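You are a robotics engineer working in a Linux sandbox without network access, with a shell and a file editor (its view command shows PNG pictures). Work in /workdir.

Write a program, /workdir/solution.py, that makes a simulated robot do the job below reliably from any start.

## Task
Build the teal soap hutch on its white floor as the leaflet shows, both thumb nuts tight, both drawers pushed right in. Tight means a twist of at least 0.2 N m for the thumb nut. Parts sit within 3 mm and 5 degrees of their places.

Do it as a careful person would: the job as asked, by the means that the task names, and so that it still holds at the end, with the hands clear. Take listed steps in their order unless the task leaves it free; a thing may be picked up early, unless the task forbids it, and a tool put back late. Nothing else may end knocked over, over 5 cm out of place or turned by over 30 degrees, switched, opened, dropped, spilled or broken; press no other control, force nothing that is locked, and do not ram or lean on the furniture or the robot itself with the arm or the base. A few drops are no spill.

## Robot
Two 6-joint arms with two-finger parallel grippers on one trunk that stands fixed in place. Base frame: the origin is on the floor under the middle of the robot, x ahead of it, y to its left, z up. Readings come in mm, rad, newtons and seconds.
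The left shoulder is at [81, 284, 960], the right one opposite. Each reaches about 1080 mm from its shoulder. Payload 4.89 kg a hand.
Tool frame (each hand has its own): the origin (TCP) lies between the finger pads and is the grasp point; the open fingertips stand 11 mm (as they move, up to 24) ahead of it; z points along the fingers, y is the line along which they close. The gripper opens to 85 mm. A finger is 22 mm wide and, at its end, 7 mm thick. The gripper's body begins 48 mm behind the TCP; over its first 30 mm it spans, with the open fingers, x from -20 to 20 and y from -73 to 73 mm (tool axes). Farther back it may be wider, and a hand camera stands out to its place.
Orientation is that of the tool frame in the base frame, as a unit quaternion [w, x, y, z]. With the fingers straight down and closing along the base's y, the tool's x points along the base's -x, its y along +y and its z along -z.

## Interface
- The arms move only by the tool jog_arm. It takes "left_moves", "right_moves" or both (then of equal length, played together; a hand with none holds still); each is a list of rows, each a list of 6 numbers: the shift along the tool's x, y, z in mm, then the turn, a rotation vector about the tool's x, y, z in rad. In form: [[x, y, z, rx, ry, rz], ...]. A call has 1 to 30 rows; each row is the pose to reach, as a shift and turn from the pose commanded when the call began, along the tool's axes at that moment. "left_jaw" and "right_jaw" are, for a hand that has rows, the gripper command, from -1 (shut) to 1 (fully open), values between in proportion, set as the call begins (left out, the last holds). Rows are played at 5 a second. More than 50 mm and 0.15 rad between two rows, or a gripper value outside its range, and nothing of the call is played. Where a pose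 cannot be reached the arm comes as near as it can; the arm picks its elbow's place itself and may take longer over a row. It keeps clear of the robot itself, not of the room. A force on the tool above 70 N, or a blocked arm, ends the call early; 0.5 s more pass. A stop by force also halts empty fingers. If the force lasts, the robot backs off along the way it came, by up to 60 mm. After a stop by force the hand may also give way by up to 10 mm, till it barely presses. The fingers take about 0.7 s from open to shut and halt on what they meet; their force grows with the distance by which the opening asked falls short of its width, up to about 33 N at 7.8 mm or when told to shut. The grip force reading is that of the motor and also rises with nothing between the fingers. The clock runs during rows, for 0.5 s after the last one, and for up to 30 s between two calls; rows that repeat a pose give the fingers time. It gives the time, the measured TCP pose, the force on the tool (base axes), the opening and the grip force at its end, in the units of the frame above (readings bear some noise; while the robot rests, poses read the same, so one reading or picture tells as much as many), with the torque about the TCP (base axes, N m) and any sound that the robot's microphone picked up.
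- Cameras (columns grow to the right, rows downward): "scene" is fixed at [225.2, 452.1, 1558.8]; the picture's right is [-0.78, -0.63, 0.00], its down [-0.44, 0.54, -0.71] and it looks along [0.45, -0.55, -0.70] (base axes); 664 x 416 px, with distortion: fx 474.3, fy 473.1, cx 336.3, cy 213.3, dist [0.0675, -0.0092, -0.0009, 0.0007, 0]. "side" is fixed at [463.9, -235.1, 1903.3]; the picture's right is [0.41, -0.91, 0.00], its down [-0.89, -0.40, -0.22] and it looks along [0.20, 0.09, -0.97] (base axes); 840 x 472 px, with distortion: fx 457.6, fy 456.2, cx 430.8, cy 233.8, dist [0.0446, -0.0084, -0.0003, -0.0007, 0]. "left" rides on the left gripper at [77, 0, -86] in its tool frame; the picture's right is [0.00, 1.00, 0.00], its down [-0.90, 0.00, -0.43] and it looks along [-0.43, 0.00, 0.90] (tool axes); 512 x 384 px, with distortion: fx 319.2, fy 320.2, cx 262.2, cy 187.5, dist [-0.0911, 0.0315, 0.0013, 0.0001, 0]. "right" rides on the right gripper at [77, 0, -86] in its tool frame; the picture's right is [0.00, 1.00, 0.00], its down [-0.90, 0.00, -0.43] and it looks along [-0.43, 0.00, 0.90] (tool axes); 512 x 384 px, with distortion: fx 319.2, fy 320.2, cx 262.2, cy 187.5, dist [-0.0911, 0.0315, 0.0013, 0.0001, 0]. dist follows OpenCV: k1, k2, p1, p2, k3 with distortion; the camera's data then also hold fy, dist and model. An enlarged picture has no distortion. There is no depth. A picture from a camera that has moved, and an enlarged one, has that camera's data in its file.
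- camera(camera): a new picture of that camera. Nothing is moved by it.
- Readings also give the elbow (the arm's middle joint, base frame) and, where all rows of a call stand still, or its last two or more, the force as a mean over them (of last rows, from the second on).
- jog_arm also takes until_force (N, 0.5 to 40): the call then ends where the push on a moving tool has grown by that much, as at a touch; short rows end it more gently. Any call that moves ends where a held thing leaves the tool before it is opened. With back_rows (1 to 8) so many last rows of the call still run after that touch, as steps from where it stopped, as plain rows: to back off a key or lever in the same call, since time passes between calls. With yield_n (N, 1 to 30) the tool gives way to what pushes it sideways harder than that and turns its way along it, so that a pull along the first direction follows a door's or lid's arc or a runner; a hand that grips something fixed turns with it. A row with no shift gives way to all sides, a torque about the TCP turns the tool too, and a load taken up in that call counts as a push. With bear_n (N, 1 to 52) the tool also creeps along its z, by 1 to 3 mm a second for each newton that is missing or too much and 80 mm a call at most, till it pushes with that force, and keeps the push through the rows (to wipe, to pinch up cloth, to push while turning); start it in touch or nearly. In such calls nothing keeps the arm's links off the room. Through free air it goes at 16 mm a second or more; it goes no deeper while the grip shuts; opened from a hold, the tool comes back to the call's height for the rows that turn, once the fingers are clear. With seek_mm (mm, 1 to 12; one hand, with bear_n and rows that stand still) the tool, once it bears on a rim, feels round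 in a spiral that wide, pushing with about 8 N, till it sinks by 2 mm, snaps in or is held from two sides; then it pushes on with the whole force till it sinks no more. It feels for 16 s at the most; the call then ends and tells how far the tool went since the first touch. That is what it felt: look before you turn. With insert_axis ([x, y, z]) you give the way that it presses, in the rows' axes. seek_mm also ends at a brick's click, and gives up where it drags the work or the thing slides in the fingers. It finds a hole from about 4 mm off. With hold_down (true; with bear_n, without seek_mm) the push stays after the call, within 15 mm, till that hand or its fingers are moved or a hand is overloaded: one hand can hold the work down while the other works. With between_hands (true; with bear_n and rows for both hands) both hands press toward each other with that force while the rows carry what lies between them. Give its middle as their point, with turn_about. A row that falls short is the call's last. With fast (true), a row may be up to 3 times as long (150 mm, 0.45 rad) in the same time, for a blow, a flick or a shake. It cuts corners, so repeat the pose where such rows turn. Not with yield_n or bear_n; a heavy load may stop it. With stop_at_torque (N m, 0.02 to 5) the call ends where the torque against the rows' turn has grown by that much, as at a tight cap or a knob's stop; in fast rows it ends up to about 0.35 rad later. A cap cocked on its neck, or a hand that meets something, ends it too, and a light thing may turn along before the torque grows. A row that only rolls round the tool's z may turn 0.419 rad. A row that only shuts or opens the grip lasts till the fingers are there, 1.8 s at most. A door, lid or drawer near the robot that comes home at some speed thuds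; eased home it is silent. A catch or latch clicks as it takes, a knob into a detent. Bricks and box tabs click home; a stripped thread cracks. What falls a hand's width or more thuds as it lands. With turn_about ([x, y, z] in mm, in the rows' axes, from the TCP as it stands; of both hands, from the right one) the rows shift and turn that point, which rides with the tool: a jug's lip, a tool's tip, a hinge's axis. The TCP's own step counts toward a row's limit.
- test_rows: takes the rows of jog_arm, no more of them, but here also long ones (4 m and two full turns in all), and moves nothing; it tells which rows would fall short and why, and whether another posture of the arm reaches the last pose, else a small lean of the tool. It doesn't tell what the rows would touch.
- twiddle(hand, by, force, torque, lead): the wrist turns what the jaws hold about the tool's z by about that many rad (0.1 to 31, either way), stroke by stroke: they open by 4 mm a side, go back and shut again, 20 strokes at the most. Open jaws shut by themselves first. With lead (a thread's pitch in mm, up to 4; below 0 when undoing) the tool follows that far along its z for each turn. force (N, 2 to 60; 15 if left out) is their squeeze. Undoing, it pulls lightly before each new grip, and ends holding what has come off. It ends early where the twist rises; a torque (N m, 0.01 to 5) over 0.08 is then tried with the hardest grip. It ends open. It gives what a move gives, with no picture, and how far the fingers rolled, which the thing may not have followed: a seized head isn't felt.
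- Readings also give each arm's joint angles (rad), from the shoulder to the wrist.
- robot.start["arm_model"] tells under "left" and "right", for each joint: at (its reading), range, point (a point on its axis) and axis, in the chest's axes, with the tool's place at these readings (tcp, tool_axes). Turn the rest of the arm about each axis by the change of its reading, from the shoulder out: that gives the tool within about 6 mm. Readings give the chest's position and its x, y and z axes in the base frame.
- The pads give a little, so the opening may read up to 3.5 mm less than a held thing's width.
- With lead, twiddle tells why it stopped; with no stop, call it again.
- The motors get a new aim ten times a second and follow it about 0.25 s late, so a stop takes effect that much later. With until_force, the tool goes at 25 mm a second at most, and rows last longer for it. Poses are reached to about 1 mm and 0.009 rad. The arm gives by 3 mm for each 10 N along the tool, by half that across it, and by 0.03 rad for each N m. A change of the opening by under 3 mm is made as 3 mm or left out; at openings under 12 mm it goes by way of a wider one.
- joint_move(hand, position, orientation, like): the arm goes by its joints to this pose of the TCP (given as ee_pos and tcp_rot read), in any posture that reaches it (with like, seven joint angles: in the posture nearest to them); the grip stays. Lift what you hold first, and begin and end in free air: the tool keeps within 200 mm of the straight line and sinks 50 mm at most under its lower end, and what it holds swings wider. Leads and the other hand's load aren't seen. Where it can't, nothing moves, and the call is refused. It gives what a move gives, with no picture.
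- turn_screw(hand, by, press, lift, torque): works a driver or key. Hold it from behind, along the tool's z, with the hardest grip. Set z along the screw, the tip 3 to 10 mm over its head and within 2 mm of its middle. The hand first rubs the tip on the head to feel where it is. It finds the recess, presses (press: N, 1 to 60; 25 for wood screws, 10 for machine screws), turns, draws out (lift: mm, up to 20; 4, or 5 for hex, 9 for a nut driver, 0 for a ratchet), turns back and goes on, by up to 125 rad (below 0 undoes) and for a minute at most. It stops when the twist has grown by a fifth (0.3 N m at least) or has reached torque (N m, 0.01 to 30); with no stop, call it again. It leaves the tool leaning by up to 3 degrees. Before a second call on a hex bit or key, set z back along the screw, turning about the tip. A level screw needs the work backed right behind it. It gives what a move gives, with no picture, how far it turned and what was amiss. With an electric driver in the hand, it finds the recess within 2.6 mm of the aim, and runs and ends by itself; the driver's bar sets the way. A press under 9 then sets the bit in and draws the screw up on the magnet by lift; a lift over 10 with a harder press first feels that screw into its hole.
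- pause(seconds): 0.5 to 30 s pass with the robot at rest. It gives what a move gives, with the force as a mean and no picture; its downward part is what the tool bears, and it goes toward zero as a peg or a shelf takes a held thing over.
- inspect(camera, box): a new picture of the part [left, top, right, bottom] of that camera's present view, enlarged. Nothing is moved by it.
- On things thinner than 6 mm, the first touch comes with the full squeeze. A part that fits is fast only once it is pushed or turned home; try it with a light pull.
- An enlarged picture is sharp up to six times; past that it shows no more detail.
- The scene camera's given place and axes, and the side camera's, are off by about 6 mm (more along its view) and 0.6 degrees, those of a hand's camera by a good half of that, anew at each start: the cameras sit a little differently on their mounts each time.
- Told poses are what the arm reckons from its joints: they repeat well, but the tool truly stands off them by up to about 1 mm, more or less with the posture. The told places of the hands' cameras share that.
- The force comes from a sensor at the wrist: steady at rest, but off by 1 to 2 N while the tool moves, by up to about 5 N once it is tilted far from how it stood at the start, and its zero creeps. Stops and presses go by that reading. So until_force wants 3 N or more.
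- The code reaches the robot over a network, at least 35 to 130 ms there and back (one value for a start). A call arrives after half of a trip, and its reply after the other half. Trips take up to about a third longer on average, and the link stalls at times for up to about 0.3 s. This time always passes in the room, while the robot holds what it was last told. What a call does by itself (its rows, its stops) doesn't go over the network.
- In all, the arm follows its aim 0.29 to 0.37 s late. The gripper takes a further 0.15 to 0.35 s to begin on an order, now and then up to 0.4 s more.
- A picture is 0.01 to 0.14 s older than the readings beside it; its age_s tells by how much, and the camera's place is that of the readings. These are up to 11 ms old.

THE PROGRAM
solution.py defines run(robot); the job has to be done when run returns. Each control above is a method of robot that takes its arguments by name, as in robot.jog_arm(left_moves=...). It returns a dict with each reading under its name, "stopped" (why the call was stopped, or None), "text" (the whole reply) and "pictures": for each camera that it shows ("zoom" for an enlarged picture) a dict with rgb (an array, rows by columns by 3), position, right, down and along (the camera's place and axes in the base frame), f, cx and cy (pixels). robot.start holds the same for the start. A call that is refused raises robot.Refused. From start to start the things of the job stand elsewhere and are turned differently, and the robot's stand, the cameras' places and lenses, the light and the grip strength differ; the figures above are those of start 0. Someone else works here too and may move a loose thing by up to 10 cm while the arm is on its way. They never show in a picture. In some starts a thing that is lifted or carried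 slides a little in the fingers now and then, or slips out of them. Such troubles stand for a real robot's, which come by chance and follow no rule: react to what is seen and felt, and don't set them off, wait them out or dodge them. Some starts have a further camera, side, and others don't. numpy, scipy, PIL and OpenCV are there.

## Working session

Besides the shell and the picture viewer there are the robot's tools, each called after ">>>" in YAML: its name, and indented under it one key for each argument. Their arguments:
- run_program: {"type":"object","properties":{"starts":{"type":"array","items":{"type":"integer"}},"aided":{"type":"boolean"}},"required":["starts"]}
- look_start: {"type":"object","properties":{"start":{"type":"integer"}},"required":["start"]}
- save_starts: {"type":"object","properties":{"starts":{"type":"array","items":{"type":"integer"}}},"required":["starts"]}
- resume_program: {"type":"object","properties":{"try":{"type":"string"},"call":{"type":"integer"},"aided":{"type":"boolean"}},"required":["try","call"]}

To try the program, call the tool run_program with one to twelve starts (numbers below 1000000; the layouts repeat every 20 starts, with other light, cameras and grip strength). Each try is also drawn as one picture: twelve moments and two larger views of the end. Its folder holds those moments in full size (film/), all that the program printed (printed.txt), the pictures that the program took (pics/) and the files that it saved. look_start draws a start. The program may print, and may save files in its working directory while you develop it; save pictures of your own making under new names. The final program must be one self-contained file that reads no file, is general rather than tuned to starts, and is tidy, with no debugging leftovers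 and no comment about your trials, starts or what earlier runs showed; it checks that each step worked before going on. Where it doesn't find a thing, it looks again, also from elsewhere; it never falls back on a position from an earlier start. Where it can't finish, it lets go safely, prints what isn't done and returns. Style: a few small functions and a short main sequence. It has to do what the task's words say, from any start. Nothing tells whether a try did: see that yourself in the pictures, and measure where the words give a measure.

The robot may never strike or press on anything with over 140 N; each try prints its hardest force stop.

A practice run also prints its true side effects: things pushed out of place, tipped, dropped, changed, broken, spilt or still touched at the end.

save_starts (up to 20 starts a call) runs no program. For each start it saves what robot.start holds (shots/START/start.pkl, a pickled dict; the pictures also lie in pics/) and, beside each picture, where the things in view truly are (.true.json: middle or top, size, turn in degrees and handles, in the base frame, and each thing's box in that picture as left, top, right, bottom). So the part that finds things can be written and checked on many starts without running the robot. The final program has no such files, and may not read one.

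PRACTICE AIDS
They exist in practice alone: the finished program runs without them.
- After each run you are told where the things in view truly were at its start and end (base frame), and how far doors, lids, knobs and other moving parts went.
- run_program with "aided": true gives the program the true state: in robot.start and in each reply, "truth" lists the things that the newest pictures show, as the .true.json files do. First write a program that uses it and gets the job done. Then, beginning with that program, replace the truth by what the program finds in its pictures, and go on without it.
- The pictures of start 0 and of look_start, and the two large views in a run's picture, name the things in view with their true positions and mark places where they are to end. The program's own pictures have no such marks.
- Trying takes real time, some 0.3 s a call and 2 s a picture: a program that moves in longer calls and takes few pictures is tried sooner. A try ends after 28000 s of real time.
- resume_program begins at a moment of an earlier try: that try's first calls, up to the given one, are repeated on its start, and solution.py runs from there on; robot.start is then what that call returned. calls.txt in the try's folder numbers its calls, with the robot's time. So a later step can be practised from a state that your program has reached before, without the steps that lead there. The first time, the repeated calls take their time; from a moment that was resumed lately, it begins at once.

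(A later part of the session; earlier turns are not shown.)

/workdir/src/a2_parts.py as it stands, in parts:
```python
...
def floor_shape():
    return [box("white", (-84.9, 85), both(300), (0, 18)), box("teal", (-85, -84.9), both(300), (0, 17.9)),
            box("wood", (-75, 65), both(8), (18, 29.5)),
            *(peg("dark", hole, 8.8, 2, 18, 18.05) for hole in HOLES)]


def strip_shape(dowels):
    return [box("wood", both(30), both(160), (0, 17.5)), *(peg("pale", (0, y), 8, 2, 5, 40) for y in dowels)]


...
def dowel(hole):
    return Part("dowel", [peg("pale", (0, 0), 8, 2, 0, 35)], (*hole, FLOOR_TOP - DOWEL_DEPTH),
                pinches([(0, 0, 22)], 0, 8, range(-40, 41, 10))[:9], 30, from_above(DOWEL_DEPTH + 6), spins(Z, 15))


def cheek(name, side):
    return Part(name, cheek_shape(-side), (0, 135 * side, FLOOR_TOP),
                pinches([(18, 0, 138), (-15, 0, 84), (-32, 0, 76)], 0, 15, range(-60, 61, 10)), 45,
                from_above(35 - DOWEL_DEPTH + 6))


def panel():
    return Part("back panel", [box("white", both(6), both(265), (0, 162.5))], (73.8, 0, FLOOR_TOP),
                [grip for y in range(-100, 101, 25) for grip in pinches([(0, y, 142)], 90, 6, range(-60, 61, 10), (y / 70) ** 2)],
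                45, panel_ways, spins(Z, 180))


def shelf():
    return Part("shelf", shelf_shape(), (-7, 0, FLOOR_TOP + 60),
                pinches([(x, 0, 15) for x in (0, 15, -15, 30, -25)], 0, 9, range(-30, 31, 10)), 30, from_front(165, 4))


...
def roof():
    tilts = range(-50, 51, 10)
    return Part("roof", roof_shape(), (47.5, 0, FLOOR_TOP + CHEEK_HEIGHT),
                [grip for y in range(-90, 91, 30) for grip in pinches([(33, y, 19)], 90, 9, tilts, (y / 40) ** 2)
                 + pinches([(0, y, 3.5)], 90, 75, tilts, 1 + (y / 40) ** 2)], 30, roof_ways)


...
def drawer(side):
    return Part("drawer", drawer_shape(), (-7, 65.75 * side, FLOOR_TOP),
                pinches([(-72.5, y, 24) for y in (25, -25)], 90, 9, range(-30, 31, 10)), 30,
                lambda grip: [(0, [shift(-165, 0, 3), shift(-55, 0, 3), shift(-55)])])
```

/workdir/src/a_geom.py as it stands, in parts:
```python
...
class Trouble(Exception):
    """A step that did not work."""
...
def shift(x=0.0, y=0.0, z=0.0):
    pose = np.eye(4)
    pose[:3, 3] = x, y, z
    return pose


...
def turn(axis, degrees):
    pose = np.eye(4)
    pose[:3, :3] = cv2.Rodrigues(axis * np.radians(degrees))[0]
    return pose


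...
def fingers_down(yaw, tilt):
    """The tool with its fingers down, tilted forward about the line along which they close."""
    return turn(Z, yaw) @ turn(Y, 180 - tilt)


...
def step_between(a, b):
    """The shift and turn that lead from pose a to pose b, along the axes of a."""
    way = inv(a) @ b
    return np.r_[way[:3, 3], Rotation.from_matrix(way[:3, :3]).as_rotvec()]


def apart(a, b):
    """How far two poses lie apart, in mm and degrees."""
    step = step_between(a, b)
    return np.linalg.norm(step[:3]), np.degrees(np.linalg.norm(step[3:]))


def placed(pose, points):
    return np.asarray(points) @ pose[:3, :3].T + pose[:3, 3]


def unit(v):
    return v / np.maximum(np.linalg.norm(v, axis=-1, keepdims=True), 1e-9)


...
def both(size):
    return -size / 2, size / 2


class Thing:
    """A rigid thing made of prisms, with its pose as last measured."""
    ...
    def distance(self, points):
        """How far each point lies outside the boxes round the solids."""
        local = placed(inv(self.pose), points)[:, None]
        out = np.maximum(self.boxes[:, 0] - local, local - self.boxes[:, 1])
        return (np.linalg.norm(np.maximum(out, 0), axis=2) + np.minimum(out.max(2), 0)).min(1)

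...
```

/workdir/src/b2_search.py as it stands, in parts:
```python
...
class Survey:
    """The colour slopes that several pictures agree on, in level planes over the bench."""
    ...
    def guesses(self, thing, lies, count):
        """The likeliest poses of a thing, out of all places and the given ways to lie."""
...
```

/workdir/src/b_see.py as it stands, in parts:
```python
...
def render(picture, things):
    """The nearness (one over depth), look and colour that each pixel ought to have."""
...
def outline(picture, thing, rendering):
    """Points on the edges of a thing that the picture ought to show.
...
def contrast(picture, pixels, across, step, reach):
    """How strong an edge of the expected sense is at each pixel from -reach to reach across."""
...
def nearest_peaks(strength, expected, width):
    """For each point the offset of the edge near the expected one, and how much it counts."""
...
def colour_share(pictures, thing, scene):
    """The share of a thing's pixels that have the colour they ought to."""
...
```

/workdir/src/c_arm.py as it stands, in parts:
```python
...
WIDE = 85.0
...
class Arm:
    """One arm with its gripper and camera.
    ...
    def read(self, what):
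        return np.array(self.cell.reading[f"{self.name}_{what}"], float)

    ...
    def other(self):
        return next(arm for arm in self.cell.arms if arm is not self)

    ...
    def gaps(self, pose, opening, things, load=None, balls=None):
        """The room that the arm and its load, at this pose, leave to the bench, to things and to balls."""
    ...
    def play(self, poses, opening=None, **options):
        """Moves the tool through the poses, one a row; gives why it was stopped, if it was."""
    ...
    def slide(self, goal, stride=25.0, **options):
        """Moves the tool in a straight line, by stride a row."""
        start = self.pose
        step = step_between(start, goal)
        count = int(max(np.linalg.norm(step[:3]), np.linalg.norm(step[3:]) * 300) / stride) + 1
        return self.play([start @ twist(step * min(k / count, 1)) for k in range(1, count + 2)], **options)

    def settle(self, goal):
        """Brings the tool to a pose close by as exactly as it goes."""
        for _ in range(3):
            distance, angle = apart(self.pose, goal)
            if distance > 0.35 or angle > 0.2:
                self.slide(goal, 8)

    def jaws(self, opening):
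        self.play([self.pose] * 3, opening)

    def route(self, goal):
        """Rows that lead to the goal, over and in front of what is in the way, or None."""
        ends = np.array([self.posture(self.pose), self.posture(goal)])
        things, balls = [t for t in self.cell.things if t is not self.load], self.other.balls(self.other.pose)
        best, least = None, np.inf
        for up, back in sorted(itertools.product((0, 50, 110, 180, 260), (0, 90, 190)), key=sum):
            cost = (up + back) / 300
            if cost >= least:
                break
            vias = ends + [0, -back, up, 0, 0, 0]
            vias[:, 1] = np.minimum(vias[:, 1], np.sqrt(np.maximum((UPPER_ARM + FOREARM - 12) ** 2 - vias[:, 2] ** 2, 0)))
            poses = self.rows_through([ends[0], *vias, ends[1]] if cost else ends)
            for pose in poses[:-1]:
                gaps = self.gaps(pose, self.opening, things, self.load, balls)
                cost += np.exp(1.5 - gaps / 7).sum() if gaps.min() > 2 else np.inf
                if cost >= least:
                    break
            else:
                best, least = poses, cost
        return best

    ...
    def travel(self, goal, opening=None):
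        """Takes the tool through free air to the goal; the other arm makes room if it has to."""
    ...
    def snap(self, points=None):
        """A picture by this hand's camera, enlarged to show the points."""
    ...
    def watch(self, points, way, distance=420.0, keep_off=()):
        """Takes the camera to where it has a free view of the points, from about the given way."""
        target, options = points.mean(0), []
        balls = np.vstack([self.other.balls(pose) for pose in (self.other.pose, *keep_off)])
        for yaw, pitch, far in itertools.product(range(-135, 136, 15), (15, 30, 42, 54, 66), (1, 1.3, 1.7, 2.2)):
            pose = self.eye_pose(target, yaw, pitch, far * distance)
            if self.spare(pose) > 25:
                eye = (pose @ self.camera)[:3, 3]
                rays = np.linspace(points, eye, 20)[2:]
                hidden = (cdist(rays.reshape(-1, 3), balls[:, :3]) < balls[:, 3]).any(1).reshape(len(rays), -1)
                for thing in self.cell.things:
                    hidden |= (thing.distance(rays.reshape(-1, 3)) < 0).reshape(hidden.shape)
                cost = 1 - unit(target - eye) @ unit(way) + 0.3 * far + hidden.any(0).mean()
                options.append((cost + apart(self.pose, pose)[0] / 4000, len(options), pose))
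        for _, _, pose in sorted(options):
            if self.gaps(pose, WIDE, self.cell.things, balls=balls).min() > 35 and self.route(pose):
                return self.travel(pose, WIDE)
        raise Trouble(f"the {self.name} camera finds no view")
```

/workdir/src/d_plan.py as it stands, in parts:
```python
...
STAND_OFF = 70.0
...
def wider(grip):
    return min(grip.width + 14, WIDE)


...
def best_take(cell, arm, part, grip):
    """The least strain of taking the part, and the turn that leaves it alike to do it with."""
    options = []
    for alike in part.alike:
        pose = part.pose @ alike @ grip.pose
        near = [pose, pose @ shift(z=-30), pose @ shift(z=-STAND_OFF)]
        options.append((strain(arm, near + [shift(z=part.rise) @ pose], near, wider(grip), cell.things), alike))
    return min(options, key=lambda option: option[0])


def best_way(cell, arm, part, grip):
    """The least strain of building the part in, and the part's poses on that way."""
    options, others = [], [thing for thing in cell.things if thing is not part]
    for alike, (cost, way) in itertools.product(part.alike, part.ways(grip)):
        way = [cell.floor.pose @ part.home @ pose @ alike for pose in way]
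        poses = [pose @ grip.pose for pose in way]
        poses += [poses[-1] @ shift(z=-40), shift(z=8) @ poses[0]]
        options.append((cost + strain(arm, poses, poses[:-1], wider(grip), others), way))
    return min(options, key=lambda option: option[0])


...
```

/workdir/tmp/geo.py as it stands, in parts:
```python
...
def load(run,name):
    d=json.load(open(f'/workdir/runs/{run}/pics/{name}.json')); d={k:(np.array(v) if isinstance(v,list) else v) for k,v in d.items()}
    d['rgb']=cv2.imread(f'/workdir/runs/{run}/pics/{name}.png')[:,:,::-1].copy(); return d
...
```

View /workdir/tmp/m1.png

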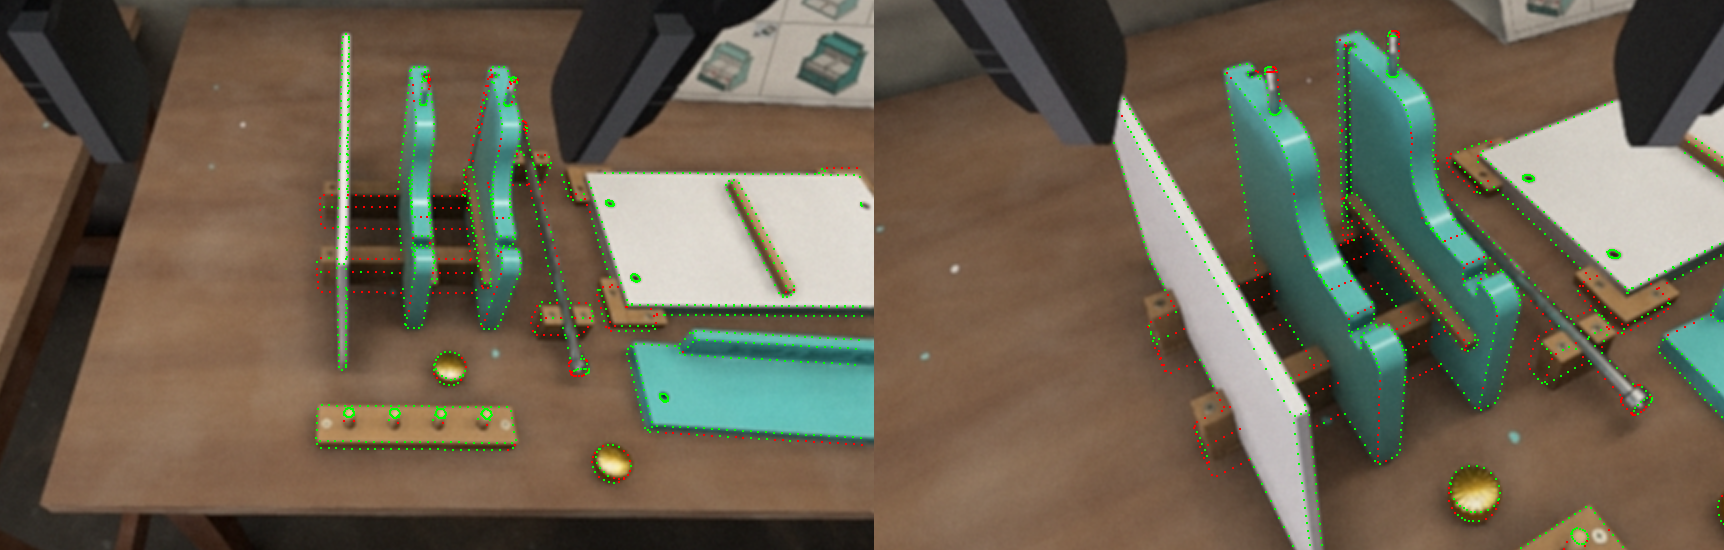

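```bash
cd /workdir; python - <<'E'
p='src/c_arm.py'; s=open(p).read()
s=s.replace("things, balls = [t for t in self.cell.things if t is not self.load], self","things, balls = self.cell.obstacles(self.load), self")
s=s.replace("if self.gaps(pose, WIDE, self.cell.things, balls=balls)","if self.gaps(pose, WIDE, self.cell.obstacles(), balls=balls)")
s+='''

class Cell:
    """The robot, the things that it has seen, and fences round what else it must keep clear of."""

    def __init__(self, robot):
        self.robot, self.reading = robot, dict(robot.start)
        self.arms = [Arm(self, "left", 1), Arm(self, "right", -1)]
        self.floor = Thing("floor", floor_shape())
        self.things, self.hutch = [], [self.floor]
        self.fences = [Thing("not yet seen", [box("bench", (550, 1200), both(2000), (0, 200))], shift(z=BENCH))]

    def obstacles(self, but=None):
        return [thing for thing in self.things if thing is not but] + self.fences
'''
open(p,'w').write(s)
p='src/d_plan.py'; s=open(p).read()
s=s.replace("wider(grip), cell.things)","wider(grip), cell.obstacles())").replace("options, others = [], [thing for thing in cell.things if thing is not part]","options = []").replace("wider(grip), others)","wider(grip), cell.obstacles(part))")
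open(p,'w').write(s)
E
cat > src/e_find.py <<'E'


# ---------------------------------------------------------------- finding the parts

LYING = np.array([4, 4, 0.5, 0.002, 0.002, 0.04])
CAMERA_PLAY = (0.6, 0.0015)


def overview(cell):
    """Pictures of the whole bench, each with the arm that took it."""
    shots = []
    for places in ((330, -260), (30, -560)):
        for arm, y in sorted(zip(cell.arms, places), key=lambda pair: -abs(pair[1])):
            arm.travel(shift(613, y, BENCH + 420) @ fingers_down(0, 12), WIDE)
        shots += [(arm, arm.snap()) for arm in cell.arms]
    return shots


def candidates(cell, survey, thing, lies, count=4):
    """Poses at which the thing may lie, each with how well it fits there; the best come first."""
    others, found = [other for other in cell.things if other is not thing], []
    for guess in survey.guesses(thing, lies, count):
        ghost, pictures = thing.at(guess), [copy.copy(picture) for picture in survey.pictures]
        if all(other.distance(ghost.points()).min() > -2 for other in others):
            edges = fit(pictures, others, {ghost: LYING}, wobble=(1.5, 0.004))[0][ghost]
            found.append((edges * (0.4 + 0.6 * colour_share(pictures, ghost, others)), ghost.pose))
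    return sorted(found, key=lambda option: -option[0])


def flat(height=0.0, step=5, span=360):
    """The ways in which a thing may stand on the bench."""
    return [shift(z=BENCH + height) @ turn(Z, angle) for angle in range(0, span, step)]


def find(cell, survey, thing, lies, count=4):
    options = candidates(cell, survey, thing, lies, count)
    if not options or options[0][0] < 0.4:
        raise Trouble(f"the {thing.name} was not found")
    thing.pose = options[0][1]
    if thing not in cell.things:
        cell.things.append(thing)


def calibrate(cell, shots):
    """Finds how each camera sits on its hand, from views of the floor from three sides."""
    for arm in cell.arms[::-1]:
        pictures = [picture for owner, picture in shots if owner is arm]
        for yaw, pitch in ((0, 35), (70, 45), (-65, 45)):
            arm.watch(cell.floor.points()[::40], fingers_down(yaw, pitch)[:3, 2], 380)
            pictures.append(arm.snap(cell.floor.points()))
        for _ in range(3):
            _, change = fit(pictures, [], {cell.floor: LYING * [1, 1, 4, 1, 1, 0.3]}, wobble=(0.3, 0.0007), mount=(3, 0.006))
            arm.mount = arm.mount @ change


def find_all(cell):
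    """Finds the floor and all parts; gives the parts in the leaflet's order."""
    shots = overview(cell)
    find(cell, Survey([picture for _, picture in shots]), cell.floor, flat())
    calibrate(cell, shots)
    survey = Survey([picture for _, picture in shots])
    strip, cheeks = Thing("dowel strip", strip_shape(PEGS)), [cheek("right cheek", -1), cheek("left cheek", 1)]
    dowels, nuts, drawers = [dowel(hole) for hole in HOLES], [nut(-1), nut(1)], [drawer(1), drawer(-1)]
    back, board, bar, top = panel(), shelf(), rod(), roof()
    for thing, lies in ((top, flat(step=4)), (board, flat()), (drawers[0], flat()), (drawers[1], flat()),
                        (back, flat(5, span=180)), (cheeks[1], flat(5)), (cheeks[0], flat(5)), (bar, flat(29, 3, 180)),
                        (strip, flat(span=180)), (nuts[0], flat(span=1)), (nuts[1], flat(span=1))):
        find(cell, survey, thing, lies, 6 if thing in (*nuts, *drawers, *cheeks, bar) else 4)
    cell.things[cell.things.index(strip)] = Thing(strip.name, strip_shape(()), strip.pose)
    deal_out(dowels, [strip.pose @ shift(0, y, 5) for y in PEGS])
    deal_out(nuts, [part.pose for part in nuts])
    deal_out(drawers, [part.pose for part in drawers])
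    cell.things += dowels
    cell.fences = fences(cell.floor, cheeks, bar)
    return [*dowels, *cheeks, back, board, bar, top, *nuts, *drawers]


def deal_out(parts, poses):
    """Parts that are alike keep their order from right to left."""
    for part, pose in zip(sorted(parts, key=lambda part: part.home[1, 3]), sorted(poses, key=lambda pose: pose[1, 3])):
        part.pose = pose


def fences(floor, cheeks, bar):
    """The leaflet behind the floor, the floor's corner blocks, and the racks."""
    blocks = [box("wood", (60 * i, 103 * i), (125 * j, 168 * j), (0, 11)) for i in (-1, 1) for j in (-1, 1)]
    return [Thing("leaflet", [box("white", (200, 400), both(1400), (0, 280))], floor.pose), Thing("jig", blocks, floor.pose),
            Thing("rests", [box("wood", both(44), (82 * j, 102 * j), (-29, 4)) for j in (-1, 1)], bar.pose),
            *(Thing("comb", [box("wood", (-36, 66), (-26, 44), (-5, 33))], part.pose) for part in cheeks)]


def search(cell, part):
    """Looks the bench over for a part that is no longer where it was."""
    survey = Survey([picture for _, picture in overview(cell)])
    find(cell, survey, part, flat(part.pose[2, 3] - BENCH), 6)
E
cat > src/f_build.py <<'E'


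# ---------------------------------------------------------------- taking and building in

def glance(cell, arm, part):
    """Measures with one picture where the part lies; tells whether it is still there."""
    ghost, picture = part.at(part.pose), arm.snap(part.points())
    others = [thing for thing in cell.things if thing is not part]
    edges = fit([picture], others, {ghost: LYING * [0.7, 0.7, 0.6, 3, 3, 0.5]}, wobble=(0.1, 0.0003))[0][ghost]
    if edges * (0.4 + 0.6 * colour_share([picture], ghost, others)) < 0.4:
        return False
    part.pose = ghost.pose
    return True


def take(cell, part):
    """Picks the part up; gives the plan to go on with."""
    for _ in range(3):
        plan = choose(cell, part)
        if plan is None:
            raise Trouble(f"no hand gets at the {part.name}")
        arm, grip = plan.arm, plan.take @ plan.grip.pose
        arm.travel(part.pose @ grip @ shift(z=-STAND_OFF), wider(plan.grip))
        if not glance(cell, arm, part):
            search(cell, part)
            continue
        goal = part.pose @ grip
        arm.slide(goal @ shift(z=-45))
        arm.slide(goal, 5, until_force=8)
        arm.settle(goal)
        arm.jaws(0)
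        if abs(arm.opening - plan.grip.width + 1) < 3.5:
            part.pose = part.pose @ plan.take
            arm.load, arm.grip = part, inv(part.pose) @ arm.pose
            arm.slide(shift(z=part.rise) @ arm.pose, 8)
            return plan
        arm.jaws(wider(plan.grip))
        arm.slide(arm.pose @ shift(z=-STAND_OFF))
    raise Trouble(f"the {part.name} could not be picked up")


def surroundings(part, pose):
    """Points that a picture has to hold to show a part and its home."""
    return np.vstack([placed(pose, part.corners), placed(pose, part.corners.mean(0) + 28 * np.r_[np.eye(3), -np.eye(3)])])


def measure(cell, part, spread):
    """Measures the part against the hutch with both cameras; gives the share of its edges found."""
    points = np.vstack([surroundings(part, part.pose), placed(cell.floor.pose @ part.home, 12 * np.r_[np.eye(3), -np.eye(3)])])
    pictures = [arm.snap(points) for arm in cell.arms]
    return fit(pictures, cell.things, {part: spread}, cell.hutch, wobble=CAMERA_PLAY)[0][part]


def in_hand(arm):
    """How far a held part may lie off: it slides along the pads, not through them."""
    across = np.abs(arm.grip[:3, 1])
    return np.r_[2.5 - 1.3 * across, 0.005 + 0.025 * across]


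def line_up(cell, plan, part):
    """Holds the part right before its place."""
    arm = plan.arm
    arm.travel(shift(z=8) @ plan.way[0] @ arm.grip)
    middle = part.points().mean(0)
    way = arm.pose[:3, 1] * np.sign(arm.pose[:3, 1] @ (middle - arm.other.shoulder[:3, 3]))
    arm.other.watch(surroundings(part, part.pose), unit(way) - 0.6 * Z, keep_off=[pose @ arm.grip for pose in plan.way])
    for _ in range(4):
        arm.settle(plan.way[0] @ arm.grip)
        measure(cell, part, in_hand(arm))
        arm.grip = inv(part.pose) @ arm.pose
        if np.linalg.norm(part.points() - part.at(plan.way[0]).points(), axis=1).max() < 1.5:
            break
    arm.settle(plan.way[0] @ arm.grip)


def put_in(cell, plan, part):
    arm = plan.arm
    for pose in plan.way[1:]:
        arm.slide(pose @ arm.grip, 2, until_force=12)


def let_go(plan):
    arm = plan.arm
    arm.load = None
    arm.jaws(wider(plan.grip))
    arm.slide(arm.pose @ shift(z=-40), 10)


def build_in(cell, part):
    plan = take(cell, part)
    line_up(cell, plan, part)
    put_in(cell, plan, part)
    let_go(plan)
    measure(cell, part, np.array([1, 1, 3, 0.005, 0.005, 0.005]))
    cell.hutch.append(part)


def run(robot):
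    cell = Cell(robot)
    for part in find_all(cell):
        build_in(cell, part)
E
cat > src/zdev.py <<'E'


# ================= dev harness
import pickle, base64, time, traceback, os
np.set_printoptions(precision=1, suppress=True, linewidth=200)
DEG = np.array([1, 1, 1, 57.3, 57.3, 57.3])
def fmt(v, n=1): return "[" + " ".join(f"{x:.{n}f}" for x in np.ravel(v)) + "]"
class Counted:
    def __init__(s, robot, n=0): s.robot, s.n, s.start, s.Refused, s.truth, s.last = robot, n, robot.start, robot.Refused, [], None
    def __getattr__(s, name):
        def f(**kw):
            s.n += 1; r = getattr(s.robot, name)(**kw); s.truth = r.get("truth", s.truth)
            if name == "inspect": s.last = r["pictures"]["zoom"]["rgb"]
            return r
        return f
R = None; CELL_ = None
_call = Arm.call
def call_logged(self, control, **o):
    st = _call(self, control, **o); rows = o.get(self.name + "_moves", [[0] * 6])
    ex = {k: (np.round(v, 2).tolist()) for k, v in o.items() if not k.endswith("_moves") and k != "hand"}
    extra = [l for l in self.cell.reading["text"].split("\n") if not any(l.startswith(w) for w in ("t:", "left_", "right_", "chest", "truth"))]
    print(f"  #{R.n} t{self.cell.reading['t']:.0f} {self.name[0]} n{len(rows)} {fmt(np.array(rows[-1]) * DEG)} {ex or ''} -> {fmt(self.pose[:3, 3])} F{fmt(self.read('ft_force'))} T{fmt(self.read('ft_torque'), 2)} o{self.opening:.1f} g{float(self.read('gripper_force')):.0f} {st or ''} {' '.join(extra)[:260]}")
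    return st
Arm.call = call_logged
_snap = Arm.snap
def snap_logged(self, points=None):
    p = _snap(self, points); p.rgb, p.n = R.last, R.n; return p
Arm.snap = snap_logged
def overlay(p, things, scene, k=1):
    im = p.rgb[:, :, ::-1].copy(); r = render(p, things + [t for t in scene if t not in things])
    for t in things:
        pts, px, ac, st, ap = outline(p, t, r)
        if not len(pts): continue
        o, w = nearest_peaks(contrast(p, px, ac, st, 4), np.zeros(len(px)), 0.8)
        for q, ww in zip(px, w):
            u, v = np.round(q).astype(int); im[v, u] = (0, 255, 0) if ww > 0.2 else (0, 0, 255)
    return im[::-1, ::-1]
_fit = fit
def fit(pictures, scene, spreads, anchors=(), **kw):
    before = {t: t.pose for t in spreads}; pb = [p.pose for p in pictures]
    out = _fit(pictures, scene, spreads, anchors, **kw)
    if len(pictures) <= 3:
        print(f"  fit#{R.n}", *[f"{t.name} {out[0][t]:.2f} moved{fmt(step_between(before[t], t.pose) * DEG)}" for t in spreads], "anch", fmt([out[0][t] for t in anchors], 2), "cams", *[fmt(np.array(apart(a, p.pose)), 2) for a, p in zip(pb, pictures)])
        cv2.imwrite(f"fit{R.n:04d}.jpg", np.hstack([overlay(p, [*spreads, *anchors], scene) for p in pictures]), [1, 92])
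    return out
_choose = choose
def choose(cell, part, *a):
    t0 = time.time(); pl = _choose(cell, part, *a)
    print(f" plan {part.name}:", pl and f"{pl.arm.name} cost {pl.cost:.1f} pt {fmt(pl.grip.point, 0)} tilt {np.degrees(np.arccos(-pl.grip.pose[2, 2])):.0f} lean {np.degrees(np.arccos(min(1, pl.way[0][2, 2]))):.0f}", f"{time.time() - t0:.1f}s")
    return pl
_cands = candidates
def candidates(cell, survey, thing, *a):
    c = _cands(cell, survey, thing, *a)
    print(f" cands {thing.name}:", *[f"{s:.2f}@{fmt(p[:3, 3], 0)}{np.degrees(np.arctan2(p[1, 0], p[0, 0])):.0f}" for s, p in c[:3]])
    return c
def all_parts():
    return [*[dowel(h) for h in HOLES], cheek("right cheek", -1), cheek("left cheek", 1), panel(), shelf(), rod(), roof(), nut(-1), nut(1), drawer(1), drawer(-1)]
def save_state(cell, parts, k):
    st = dict(n=R.n, k=k, poses=[p.pose for p in parts], floor=cell.floor.pose, strip=[t.pose for t in cell.things if t.name == "dowel strip"][0], fences=[(t.name, t.boxes, t.pose) for t in cell.fences],
              arms=[(a.mount, a.camera, a.lens.f, a.lens.centre) for a in cell.arms])
    open(f"state{k}.json", "w").write(__import__("json").dumps(base64.b64encode(pickle.dumps(st)).decode()))
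def load_state(robot, st):
    blank = dict(f=320, cx=256, cy=192, rgb=np.zeros((384, 512, 3)), position=[0, 0, 0], right=X, down=Y, along=Z)
    robot.start = dict(robot.start, pictures=dict(left=blank, right=blank)); cell = Cell(robot); parts = all_parts()
    for a, v in zip(cell.arms, st["arms"]): a.mount, a.camera, a.lens.f, a.lens.centre = v
    for p, P in zip(parts, st["poses"]): p.pose = P
    cell.floor.pose = st["floor"]; cell.things = [cell.floor, Thing("dowel strip", strip_shape(()), st["strip"]), *parts]; cell.hutch += parts[:st["k"]]
    cell.fences = [Thing(n, [box("wood", *b.T) for b in bs], P) for n, bs, P in st["fences"]]
    return cell, parts
def run(robot):
    global R
    st = pickle.loads(base64.b64decode(STATE)) if STATE else None
    R = Counted(robot, st["n"] if st else 0); summary = []; t0 = time.time()
    try:
        if st: cell, parts = load_state(R, st)
        else:
            cell = Cell(R); parts = find_all(cell)
            summary.append(f"floor {fmt(step_between(SAME, cell.floor.pose) * DEG)} mounts " + " ".join(fmt(step_between(SAME, a.mount) * DEG) for a in cell.arms))
        for k in range(st["k"] if st else 0, UPTO):
            save_state(cell, parts, k); n0 = R.n; print(f"== {k} {parts[k].name} from call {R.n}")
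            build_in(cell, parts[k])
            summary.append(f"{k} {parts[k].name[:9]} #{n0} {fmt(step_between(cell.floor.pose @ parts[k].home, parts[k].pose)[:3])}")
        save_state(cell, parts, UPTO); summary.append(f"end #{R.n}")
    except Exception as e:
        summary.append(f"FAILED #{R.n} " + "".join(traceback.format_exception(e)[-3:])[-500:])
    print(("." * 60 + "\n") * PAD + " | ".join(summary), f"real {time.time() - t0:.0f}s")
E
cat > build.py <<'E'
#!/usr/bin/env python
# build.py final | dev [upto] [run_dir k] [extra.py]
import sys,glob,json,pickle,base64
fs=sorted([f for f in glob.glob('/workdir/src/*.py') if 'zdev' not in f],key=lambda f:f.replace('_','0'))
s=''.join(open(f).read() for f in fs)
if sys.argv[1]=='dev':
    a=[x for x in sys.argv[2:] if not x.endswith('.py')]; upto=int(a[0]) if a else 14; st=''
    if len(a)>1:
        st=json.load(open(glob.glob(f'/workdir/runs/{a[1]}/**/state{a[2]}.json',recursive=True)[0])); print('resume at call',pickle.loads(base64.b64decode(st))['n'])
    s+=f'\nSTATE={st!r}\nUPTO={upto}\nPAD=0\n'+open('/workdir/src/zdev.py').read()
    for x in sys.argv[2:]:
        if x.endswith('.py'): s+='\n'+open(x).read()
compile(s,'solution.py','exec'); open('/workdir/solution.py','w').write(s); print(len(s.splitlines()),'lines')
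E
cat > tmp/probe.py <<'E'
def put_in(cell, plan, part):
    arm = plan.arm; f0 = arm.read("ft_force")
    for k in range(22):
        arm.play([shift(z=-1.5) @ arm.pose] * 2)
        print("    depth", fmt(step_between(cell.floor.pose @ part.home, part.pose)[:3]))
        if (arm.read("ft_force") - f0)[2] > 25: break
    arm.play([shift(z=3) @ arm.pose] * 2)
E
python build.py dev 2 tmp/probe.py; cp solution.py tmp/old_solution_$(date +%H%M).py
```

```text
1115 lines
```

>>> run_program:
  starts: [0]

```text
start 0: the program ran to its end; ended at 189 s after 127 calls; force stops 0; side effects: none; picture: runs/009_start0/film.png
truly, at the start (base frame, mm): hutch dowel middle [650.0, 279.0, 762.0], turned -90.0 degrees; hutch dowel middle [650.0, 243.0, 762.0], turned -90.0 degrees; hutch dowel middle [650.0, 207.0, 762.0], turned -90.0 degrees; hutch dowel middle [650.0, 171.0, 762.0], turned -90.0 degrees; left cheek middle [830.0, 216.0, 840.0], turned -90.0 degrees; right cheek middle [830.0, 154.0, 840.0], turned -90.0 degrees; back panel middle [835.0, 285.0, 826.0], turned 0.0 degrees; divided shelf middle [920.0, -451.0, 761.0], turned -101.0 degrees; token drawer middle [712.0, -386.0, 765.0], turned -87.0 degrees; token drawer middle [730.0, -624.0, 765.0], turned -2.0 degrees; gallery rod middle [845.0, 85.0, 769.0], turned 0.0 degrees; hutch roof middle [669.0, -140.0, 761.0], turned -91.0 degrees; thumb nut middle [684.0, 69.0, 748.0], turned -171.0 degrees; thumb nut middle [703.0, 151.0, 748.0], turned 168.0 degrees
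truly, at the end (base frame, mm): hutch dowel middle [650.0, 279.0, 762.0], turned -90.0 degrees; hutch dowel middle [650.0, 243.0, 762.0], turned -90.0 degrees; hutch dowel middle [795.0, -266.0, 762.0], turned 15.0 degrees; hutch dowel middle [890.0, -266.0, 762.0], turned 180.0 degrees; left cheek middle [830.0, 216.0, 840.0], turned -90.0 degrees; right cheek middle [830.0, 154.0, 840.0], turned -90.0 degrees; back panel middle [835.0, 285.0, 826.0], turned 0.0 degrees; divided shelf middle [920.0, -451.0, 761.0], turned -101.0 degrees; token drawer middle [712.0, -386.0, 765.0], turned -87.0 degrees; token drawer middle [730.0, -624.0, 765.0], turned -2.0 degrees; gallery rod middle [845.0, 85.0, 769.0], turned 0.0 degrees; hutch roof middle [669.0, -140.0, 761.0], turned -91.0 degrees; thumb nut middle [684.0, 69.0, 748.0], turned -171.0 degrees; thumb nut middle [703.0, 151.0, 748.0], turned 168.0 degrees; hutch floor middle [850.0, -131.0, 755.0], turned -90.0 degrees; soap hutch leaflet middle [1140.0, -342.0, 873.0], turned -90.0 degrees
0.2 -0.0 1.5 -0.0 0.0 -0.0]  -> [795.3 -265.5 790.6] F[-1.1 -1.7 10.7] T[-0.08 0.06 0.03] o7.7 g32  right joints allow a turn about the tool's z of: [2.967, -2.967]
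    depth [0.4 -0.0 3.4]
  #116 t178 r n2 [-0.2 -0.0 1.5 -0.0 0.0 -0.0]  -> [795.8 -265.6 790.4] F[-3.0 -1.2 14.6] T[0.03 0.02 0.02] o7.7 g33  right joints allow a turn about the tool's z of: [2.967, -2.967]
    depth [0.9 -0.0 3.2]
  #117 t179 r n2 [-0.2 -0.0 1.5 -0.0 0.0 0.0]  -> [795.7 -265.6 790.1] F[-1.1 -0.8 15.9] T[-0.04 -0.06 0.04] o7.7 g33  right joints allow a turn about the tool's z of: [2.967, -2.967]
    depth [1.0 -0.0 2.9]
  #118 t180 r n2 [-0.2 -0.0 1.5 0.0 -0.0 0.0]  -> [795.8 -265.6 789.1] F[-1.5 -1.4 15.7] T[0.08 -0.13 0.01] o7.7 g33  right joints allow a turn about the tool's z of: [2.967, -2.967]
    depth [1.1 -0.0 1.9]
  #119 t181 r n2 [-0.2 -0.0 1.5 0.0 -0.0 0.0]  -> [796.0 -265.5 786.8] F[-0.7 -1.0 16.2] T[-0.01 0.04 0.02] o7.7 g33  right joints allow a turn about the tool's z of: [2.967, -2.967]
    depth [1.3 0.1 -0.4]
  #120 t182 r n2 [-0.2 -0.0 1.5 0.0 -0.0 0.0]  -> [796.1 -265.6 786.2] F[-0.4 -1.1 15.8] T[0.01 0.08 0.01] o7.7 g33  right joints allow a turn about the tool's z of: [2.967, -2.967]
    depth [1.4 -0.0 -1.0]
  #121 t183 r n2 [-0.2 -0.0 1.5 0.0 -0.0 0.0]  -> [796.3 -265.5 784.0] F[-1.5 -0.3 16.5] T[-0.11 -0.06 0.02] o7.7 g33  right joints allow a turn about the tool's z of: [2.967, -2.967]
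    depth [1.6 0.1 -3.2]
  #122 t184 r n2 [-0.2 -0.0 1.5 0.0 -0.0 0.0]  -> [796.3 -265.5 783.2] F[-1.1 -0.7 17.1] T[-0.07 0.00 0.02] o7.7 g33  right joints allow a turn about the tool's z of: [2.967, -2.967]
    depth [1.6 0.1 -4.0]
  #123 t185 r n2 [0.4 0.0 -3.0 0.0 -0.0 0.0]  -> [796.3 -265.5 783.2] F[1.0 -0.4 10.3] T[-0.06 -0.03 0.02] o7.7 g33  right joints allow a turn about the tool's z of: [2.967, -2.967]
  #124 t187 r n3 [0.0 0.0 0.0 0.0 0.0 -0.0] {'right_jaw': -0.48} -> [796.1 -265.5 783.4] F[-0.1 0.2 0.5] T[-0.05 -0.03 0.02] o21.6 g0  right joints allow a turn about the tool's z of: [2.967, -2.967]
  #125 t189 r n6 [0.0 0.0 -40.0 0.0 0.0 -0.0]  -> [800.2 -265.9 817.4] F[-0.3 -0.1 0.3] T[0.00 -0.04 0.02] o21.6 g0  right joints allow a turn about the tool's z of: [2.967, -2.967]
  fit#127 dowel 0.71 moved[-1.5 0.8 4.0 -0.0 -0.0 -0.0] anch [0.79 0.13] cams [0.51 0.10] [0.43 0.04]
floor [850.3 -130.6 739.0 -0.1 -0.4 0.1] mounts [-1.3 0.5 -2.1 0.4 -0.0 -0.0] [-0.4 -2.3 -5.7 -0.1 0.5 -0.2] | 0 dowel #20 [0.6 0.9 4.3] | 1 dowel #72 [0.1 1.0 0.0] | end #127 real 203s
```

```bash
cd /workdir; sed -i 's/for w in ("t:", "left_", "right_", "chest", "truth"))\]/for w in ("t:", "left_", "right_", "chest", "truth", "left joints", "right joints"))]/; s/^PAD=0//' src/zdev.py; sed -i 's/PAD=0/PAD=45/' build.py; sed -i 's/("\." \* 60 + "\\n") \* PAD/(" " * 60 + "\\n") * 0 + " " * 60 * PAD + "\\n"/' src/zdev.py; ls runs/009_start0 | head -30; sed 's/ *right joints allow.*//; s/ *left joints allow.*//' runs/009_start0/printed.txt | awk '/^== 1/{exit} {print}' | grep -v "depth" | cut -c1-190
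```

```text
calls.txt
film
film.png
fit0023.jpg
fit0037.jpg
fit0042.jpg
fit0072.jpg
fit0074.jpg
fit0087.jpg
fit0092.jpg
fit0097.jpg
fit0127.jpg
pics
printed.txt
solution.py
state0.json
state1.json
state2.json
  #1 t2 l n7 [96.1 -54.3 -159.2 0.0 -12.0 0.0] {'left_jaw': 1.0} -> [612.7 330.1 1160.0] F[0.2 -0.1 0.9] T[0.02 0.05 -0.01] o85.0 g0
  #2 t4 r n4 [-52.2 8.6 -79.2 -0.0 -12.0 -0.1] {'right_jaw': 1.0} -> [612.9 -260.0 1159.9] F[0.4 0.1 -0.7] T[-0.02 0.04 0.02] o85.0 g0
  #5 t6 r n10 [-0.7 -300.0 -0.0 -0.0 -0.3 -0.1] {'right_jaw': 1.0} -> [614.1 -559.8 1159.4] F[0.4 0.6 -0.5] T[-0.04 0.06 -0.01] o85.0 g0
  #6 t9 l n11 [0.5 -300.1 -0.0 0.0 0.1 0.1] {'left_jaw': 1.0} -> [611.7 30.1 1159.6] F[0.0 0.5 1.2] T[-0.07 0.00 0.01] o85.0 g0
 cands floor: 0.89@[853 -130 740]-0 0.84@[853 -134 740]-0 0.65@[853 -135 740]180
  #9 t16 r n16 [-101.4 415.4 173.7 -2.9 2.6 -14.7] {'right_jaw': 1.0} -> [748.8 -143.5 1011.6] F[1.8 0.0 -0.1] T[0.02 0.28 0.06] o85.0 g0
  #11 t18 r n8 [-29.5 -71.9 6.9 -7.6 0.2 -44.0] {'right_jaw': 1.0} -> [796.7 -205.5 1009.7] F[0.8 0.3 -0.6] T[-0.03 0.11 0.06] o85.0 g0
  #13 t22 r n13 [-93.4 30.2 -1.9 2.6 12.9 75.0] {'right_jaw': 1.0} -> [816.7 -111.2 1027.0] F[0.0 -0.4 -0.1] T[0.03 -0.01 0.02] o85.0 g0
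  #15 t24 l n6 [15.2 -145.9 91.5 0.2 -9.5 0.1] {'left_jaw': 1.0} -> [616.1 -115.6 1067.4] F[0.4 0.5 1.8] T[-0.04 0.15 -0.02] o85.0 g0
  #17 t26 l n2 [0.3 0.0 0.7 -0.3 -0.2 -0.4] {'left_jaw': 1.0} -> [615.9 -116.0 1066.5] F[0.2 -0.2 1.9] T[0.04 0.13 0.00] o85.0 g0
  #19 t30 l n17 [-106.5 196.3 42.4 22.1 0.1 55.8] {'left_jaw': 1.0} -> [729.7 80.8 1066.1] F[0.7 0.9 0.4] T[-0.09 0.10 -0.04] o85.0 g0
 cands roof: 0.84@[669 -139 740]-1 0.51@[668 -158 740]-1 0.50@[672 -138 740]180
 cands shelf: 0.92@[920 -449 740]-11 0.52@[924 -450 740]169
 cands drawer: 0.95@[730 -613 740]88 0.93@[721 -384 740]3 0.66@[731 -613 740]-92
 cands drawer: 0.93@[721 -384 740]3 0.64@[722 -384 740]-177 0.48@[722 -406 740]3
 cands back panel: 0.80@[834 284 745]90 0.57@[858 283 745]90 0.46@[882 283 745]90
 cands left cheek: 0.62@[829 219 745]0 0.52@[829 149 745]-0 0.28@[860 216 745]-2
 cands right cheek: 0.77@[829 149 745]-0 0.73@[834 149 745]-0
 cands rod: 0.68@[843 84 769]90 0.56@[754 -94 769]0 0.48@[879 84 769]90
 cands dowel strip: 0.85@[650 224 740]180 0.82@[650 224 740]0 0.60@[650 260 740]0
 cands thumb nut: 0.65@[702 151 740]0 0.61@[684 69 740]0
 cands thumb nut: 0.65@[702 151 740]-0 0.61@[684 69 740]0
== 0 dowel from call 20
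 plan dowel: right cost 0.9 pt [0 0 22] tilt 0 lean 0 1.1s
  #21 t63 l n19 [418.3 -63.1 -266.8 -16.5 10.5 -57.5]  -> [429.5 470.1 1160.1] F[1.1 -0.3 0.5] T[0.05 0.17 0.00] o85.0 g0
  #22 t67 r n18 [214.4 228.6 189.1 5.4 -3.9 -104.4] {'right_jaw': -0.48} -> [651.1 170.7 861.0] F[0.3 -0.3 -0.1] T[0.05 0.07 0.02] o22.0 g0
  fit#23 dowel 0.41 moved[0.3 -3.0 0.0 0.0 0.0 -0.0] anch [] cams [0.00 0.00]
  #24 t68 r n2 [-2.2 1.2 24.7 0.0 -0.1 -0.2]  -> [650.3 172.4 835.8] F[0.6 0.4 -0.2] T[-0.06 0.09 0.04] o22.0 g0
  #25 t71 r n10 [-0.5 0.4 44.5 0.0 -0.1 -0.2] {'until_force': 8} -> [650.5 172.6 791.8] F[0.9 -0.1 0.0] T[0.00 0.12 0.04] o22.0 g0
  #26 t72 r n2 [-0.2 0.6 0.5 -0.4 0.3 0.4]  -> [649.4 173.4 791.2] F[0.3 0.3 -0.6] T[-0.03 0.05 0.01] o22.0 g0
  #27 t73 r n2 [0.6 -0.5 -0.1 0.1 -0.0 -0.2]  -> [650.2 172.5 791.3] F[0.6 0.4 -0.4] T[-0.07 0.10 0.01] o22.0 g0
  #28 t74 r n2 [-0.3 0.3 -0.0 0.1 -0.0 -0.2]  -> [650.2 172.5 791.3] F[0.4 0.6 -0.4] T[-0.09 0.07 0.02] o22.0 g0
  #29 t76 r n3 [0.0 0.0 0.0 0.0 -0.0 0.0] {'right_jaw': -1.0} -> [649.4 173.4 791.5] F[0.0 -0.1 0.1] T[0.01 0.01 0.04] o7.9 g33
  #30 t78 r n5 [0.1 0.0 -30.0 0.0 -0.0 0.0]  -> [650.1 173.2 821.6] F[0.6 0.6 -0.6] T[-0.10 0.09 0.03] o7.9 g32
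  #31 t82 r n20 [438.4 -240.0 4.8 0.1 -0.3 89.7]  -> [890.7 -265.4 817.4] F[0.6 0.2 0.0] T[-0.05 0.09 0.02] o7.9 g33
  #32 t86 l n15 [-269.3 -31.4 49.9 35.6 -30.1 66.9] {'left_jaw': 1.0} -> [704.2 438.7 1157.6] F[0.2 1.2 -0.6] T[-0.21 -0.02 -0.04] o85.0 g0
  #33 t87 r n2 [-0.4 0.6 6.5 0.3 -0.1 -0.0]  -> [891.0 -264.8 810.7] F[0.0 -0.1 0.5] T[0.01 0.00 0.03] o7.9 g33
  #34 t88 r n2 [0.3 -0.1 0.7 -0.2 0.1 0.1]  -> [890.9 -264.8 809.6] F[0.5 0.0 -0.1] T[0.00 0.07 0.04] o7.9 g33
  #35 t89 r n2 [0.2 -0.1 -0.4 -0.2 0.1 0.1]  -> [890.3 -265.3 810.0] F[0.3 0.4 -0.1] T[-0.07 0.05 0.03] o7.9 g33
  fit#37 dowel 0.63 moved[-1.7 1.0 0.6 -0.1 0.4 0.0] anch [0.84] cams [0.61 0.11] [0.59 0.03]
  #38 t91 r n2 [-1.8 -0.6 0.6 0.2 -0.6 0.1]  -> [892.0 -265.5 809.7] F[0.8 0.2 -0.7] T[-0.05 0.11 0.01] o7.9 g33
  #39 t92 r n2 [-0.1 -0.4 0.3 0.0 0.1 0.1]  -> [891.8 -265.6 808.5] F[0.2 0.2 -0.3] T[-0.05 0.02 0.03] o7.9 g33
  #40 t93 r n2 [-0.3 -0.3 -0.9 0.0 0.1 -0.5]  -> [892.5 -266.0 809.7] F[0.2 0.5 -0.5] T[-0.09 0.02 0.02] o7.9 g33
  fit#42 dowel 0.75 moved[0.1 0.0 -0.1 -0.3 -0.0 -0.0] anch [0.84] cams [0.55 0.12] [0.69 0.02]
  #43 t94 r n2 [0.5 -0.2 0.2 -0.6 -0.3 -0.0]  -> [892.7 -266.2 809.9] F[0.2 0.5 -0.9] T[-0.09 0.04 0.02] o7.9 g32
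  #44 t95 r n2 [0.7 0.0 0.4 0.1 -0.2 0.1]  -> [891.1 -265.9 809.8] F[1.3 0.1 -0.5] T[-0.05 0.20 0.03] o7.9 g33
  #45 t96 r n2 [-0.9 -0.3 0.3 0.1 0.5 -0.0]  -> [891.9 -266.8 809.3] F[0.1 0.3 -0.2] T[-0.07 0.02 0.03] o7.9 g33
  #46 t97 r n2 [0.0 -0.0 1.5 0.0 0.0 -0.0]  -> [892.0 -266.9 807.5] F[0.1 0.4 -0.5] T[-0.09 0.03 0.03] o7.9 g33
  #47 t98 r n2 [0.0 -0.0 1.5 0.0 0.0 -0.0]  -> [892.0 -266.9 806.4] F[0.1 0.7 0.0] T[-0.11 0.02 0.01] o7.9 g33
  #48 t99 r n2 [0.0 -0.0 1.5 0.0 0.0 -0.0]  -> [892.1 -267.0 804.3] F[1.0 0.2 0.1] T[-0.04 0.15 0.01] o7.9 g32
  #49 t100 r n2 [0.0 -0.0 1.5 0.0 0.0 -0.0]  -> [892.0 -266.8 803.1] F[0.4 0.2 -0.4] T[-0.01 0.06 0.00] o7.9 g33
  #50 t101 r n2 [0.0 -0.0 1.5 0.0 0.0 -0.0]  -> [892.0 -266.4 802.0] F[0.1 1.9 2.3] T[0.00 0.07 0.02] o7.9 g33
  #51 t102 r n2 [0.0 -0.0 1.5 -0.0 -0.0 -0.0]  -> [892.0 -266.2 801.2] F[0.4 2.5 0.4] T[0.02 0.02 0.02] o7.9 g33
  #52 t104 r n2 [0.0 -0.0 1.5 -0.0 -0.0 -0.0]  -> [892.5 -266.4 799.1] F[-0.9 2.9 0.1] T[0.00 0.05 0.00] o7.9 g33
  #53 t104 r n2 [0.0 -0.0 1.5 0.0 -0.0 0.0]  -> [892.1 -266.1 796.9] F[0.1 1.1 0.3] T[-0.01 0.07 0.02] o7.9 g33
  #54 t106 r n2 [0.0 -0.0 1.5 0.0 0.0 -0.0]  -> [892.2 -266.2 795.9] F[0.7 0.4 0.1] T[-0.02 0.11 0.03] o7.9 g33
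  #55 t107 r n2 [0.0 -0.0 1.5 0.0 0.0 -0.0]  -> [892.2 -266.3 793.7] F[0.5 0.1 0.6] T[-0.01 0.08 0.04] o7.9 g33
  #56 t108 r n2 [0.0 -0.0 1.5 0.0 0.0 -0.0]  -> [892.2 -266.2 792.9] F[0.6 0.2 -0.4] T[-0.02 0.08 0.03] o7.9 g33
  #57 t109 r n2 [0.0 -0.0 1.5 0.0 0.0 -0.0]  -> [892.1 -266.1 791.3] F[0.8 0.4 0.8] T[-0.06 0.13 0.02] o7.9 g33
  #58 t110 r n2 [0.0 -0.0 1.5 0.0 0.0 -0.0]  -> [892.1 -266.1 791.2] F[0.2 0.1 4.1] T[-0.03 0.16 0.02] o7.9 g33
  #59 t111 r n2 [0.0 -0.0 1.5 0.0 0.0 -0.0]  -> [892.2 -266.1 791.2] F[-0.2 0.3 5.9] T[-0.08 0.20 0.02] o7.9 g33
  #60 t112 r n2 [0.0 -0.0 1.5 0.0 0.0 -0.0]  -> [892.4 -266.1 791.2] F[-1.5 0.4 8.9] T[-0.10 0.21 0.02] o7.9 g33
  #61 t113 r n2 [0.0 -0.0 1.5 0.0 0.0 -0.0]  -> [892.6 -266.0 791.1] F[-2.0 0.1 10.6] T[-0.04 0.19 0.02] o7.9 g33
  #62 t114 r n2 [0.0 -0.0 1.5 0.0 0.0 -0.0]  -> [893.1 -265.9 791.1] F[-2.0 0.7 13.8] T[-0.10 0.26 0.02] o7.9 g33
  #63 t115 r n2 [0.0 -0.0 1.5 0.0 0.0 0.0]  -> [893.1 -265.9 790.6] F[-0.9 1.2 15.1] T[-0.04 0.23 0.02] o7.9 g33
  #64 t116 r n2 [0.0 -0.0 1.5 -0.0 0.0 0.0]  -> [893.2 -265.9 789.0] F[-0.8 1.1 15.1] T[0.01 0.22 0.02] o7.9 g33
  #65 t117 r n2 [0.0 -0.0 1.5 -0.0 -0.0 -0.0]  -> [893.5 -265.8 787.8] F[-1.7 1.4 15.3] T[-0.01 0.09 0.02] o7.9 g33
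  #66 t118 r n2 [0.0 -0.0 1.5 -0.0 -0.0 -0.0]  -> [893.7 -266.2 786.5] F[-1.5 1.6 14.8] T[-0.07 0.14 0.03] o7.9 g33
  #67 t119 r n2 [0.0 -0.0 1.5 -0.0 -0.0 -0.0]  -> [894.0 -265.8 785.0] F[-2.0 1.9 14.9] T[-0.08 0.08 0.03] o7.9 g33
  #68 t120 r n2 [-0.0 0.0 -3.0 -0.0 -0.0 -0.0]  -> [893.9 -265.7 785.0] F[0.8 0.1 10.2] T[-0.08 0.06 0.04] o7.9 g33
  #69 t122 r n3 [0.0 0.0 0.0 0.0 0.0 0.0] {'right_jaw': -0.48} -> [893.8 -265.8 785.2] F[0.1 0.2 0.3] T[-0.04 0.02 0.04] o21.6 g0
  #70 t124 r n5 [0.0 0.0 -40.0 0.0 0.0 0.0]  -> [892.0 -267.2 819.0] F[0.2 0.1 -0.3] T[-0.03 0.04 0.01] o21.6 g0
  fit#72 dowel 0.48 moved[-1.3 0.3 7.9 0.0 -0.0 -0.0] anch [0.81] cams [0.72 0.12] [0.47 0.03]
```

```bash
cd /workdir; cat > tmp/cat.py <<'E'
import sys,cv2,numpy as np
# cat.py run n n n ... -> tmp/m1.png (fit pictures, 3 tiles a row)
t=[]
for n in sys.argv[2:]:
    a=cv2.imread(f'/workdir/runs/{sys.argv[1]}/fit{int(n):04d}.jpg')
    for k in range(a.shape[1]//512):
        b=a[:,512*k:512*k+512].copy(); cv2.putText(b,n,(4,14),0,.5,(0,255,255),1); t.append(b)
c=3 if len(t)!=4 and len(t)>2 else min(2,len(t))
while len(t)%c: t.append(t[0]*0)
cv2.imwrite('/workdir/tmp/m1.png',np.vstack([np.hstack(t[i:i+c]) for i in range(0,len(t),c)]))
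E
python tmp/cat.py 009_start0 23 42 72 74
cat > tmp/jit.py <<'E'
def run(robot):
    r=robot.start; h='right'
    def go(rows,tag):
        r=robot.jog_arm(right_moves=rows); print(tag,r['right_ee_pos'],np.array(r['right_joint angles'])[[0,1,3,4,5,6]]*1000)
    np.set_printoptions(precision=1,suppress=True)
    go([[-30*k,0,12*k,0,-.04*k,0] for k in range(1,9)],'far')
    for k in range(3): go([[0]*6],'still')
    for d in (1,-1):
        for k in range(6): go([[0,0.4*d,0,0,0,0]]*2,f'y{d}')
    for k in range(2): go([[0]*6]*5,'still5')
    for d in (1,-1):
        for k in range(6): go([[0,0,0,0,0,0.003*d]]*2,f'rz{d}')
    for d in (1,-1,1,-1):
        go([[0,20*d,0,0,0,0]]*2,f'Y{d}'); go([[0]*6],'still')
E
(echo "import numpy as np"; cat tmp/jit.py) > solution.py
```

```text
(no output)
```

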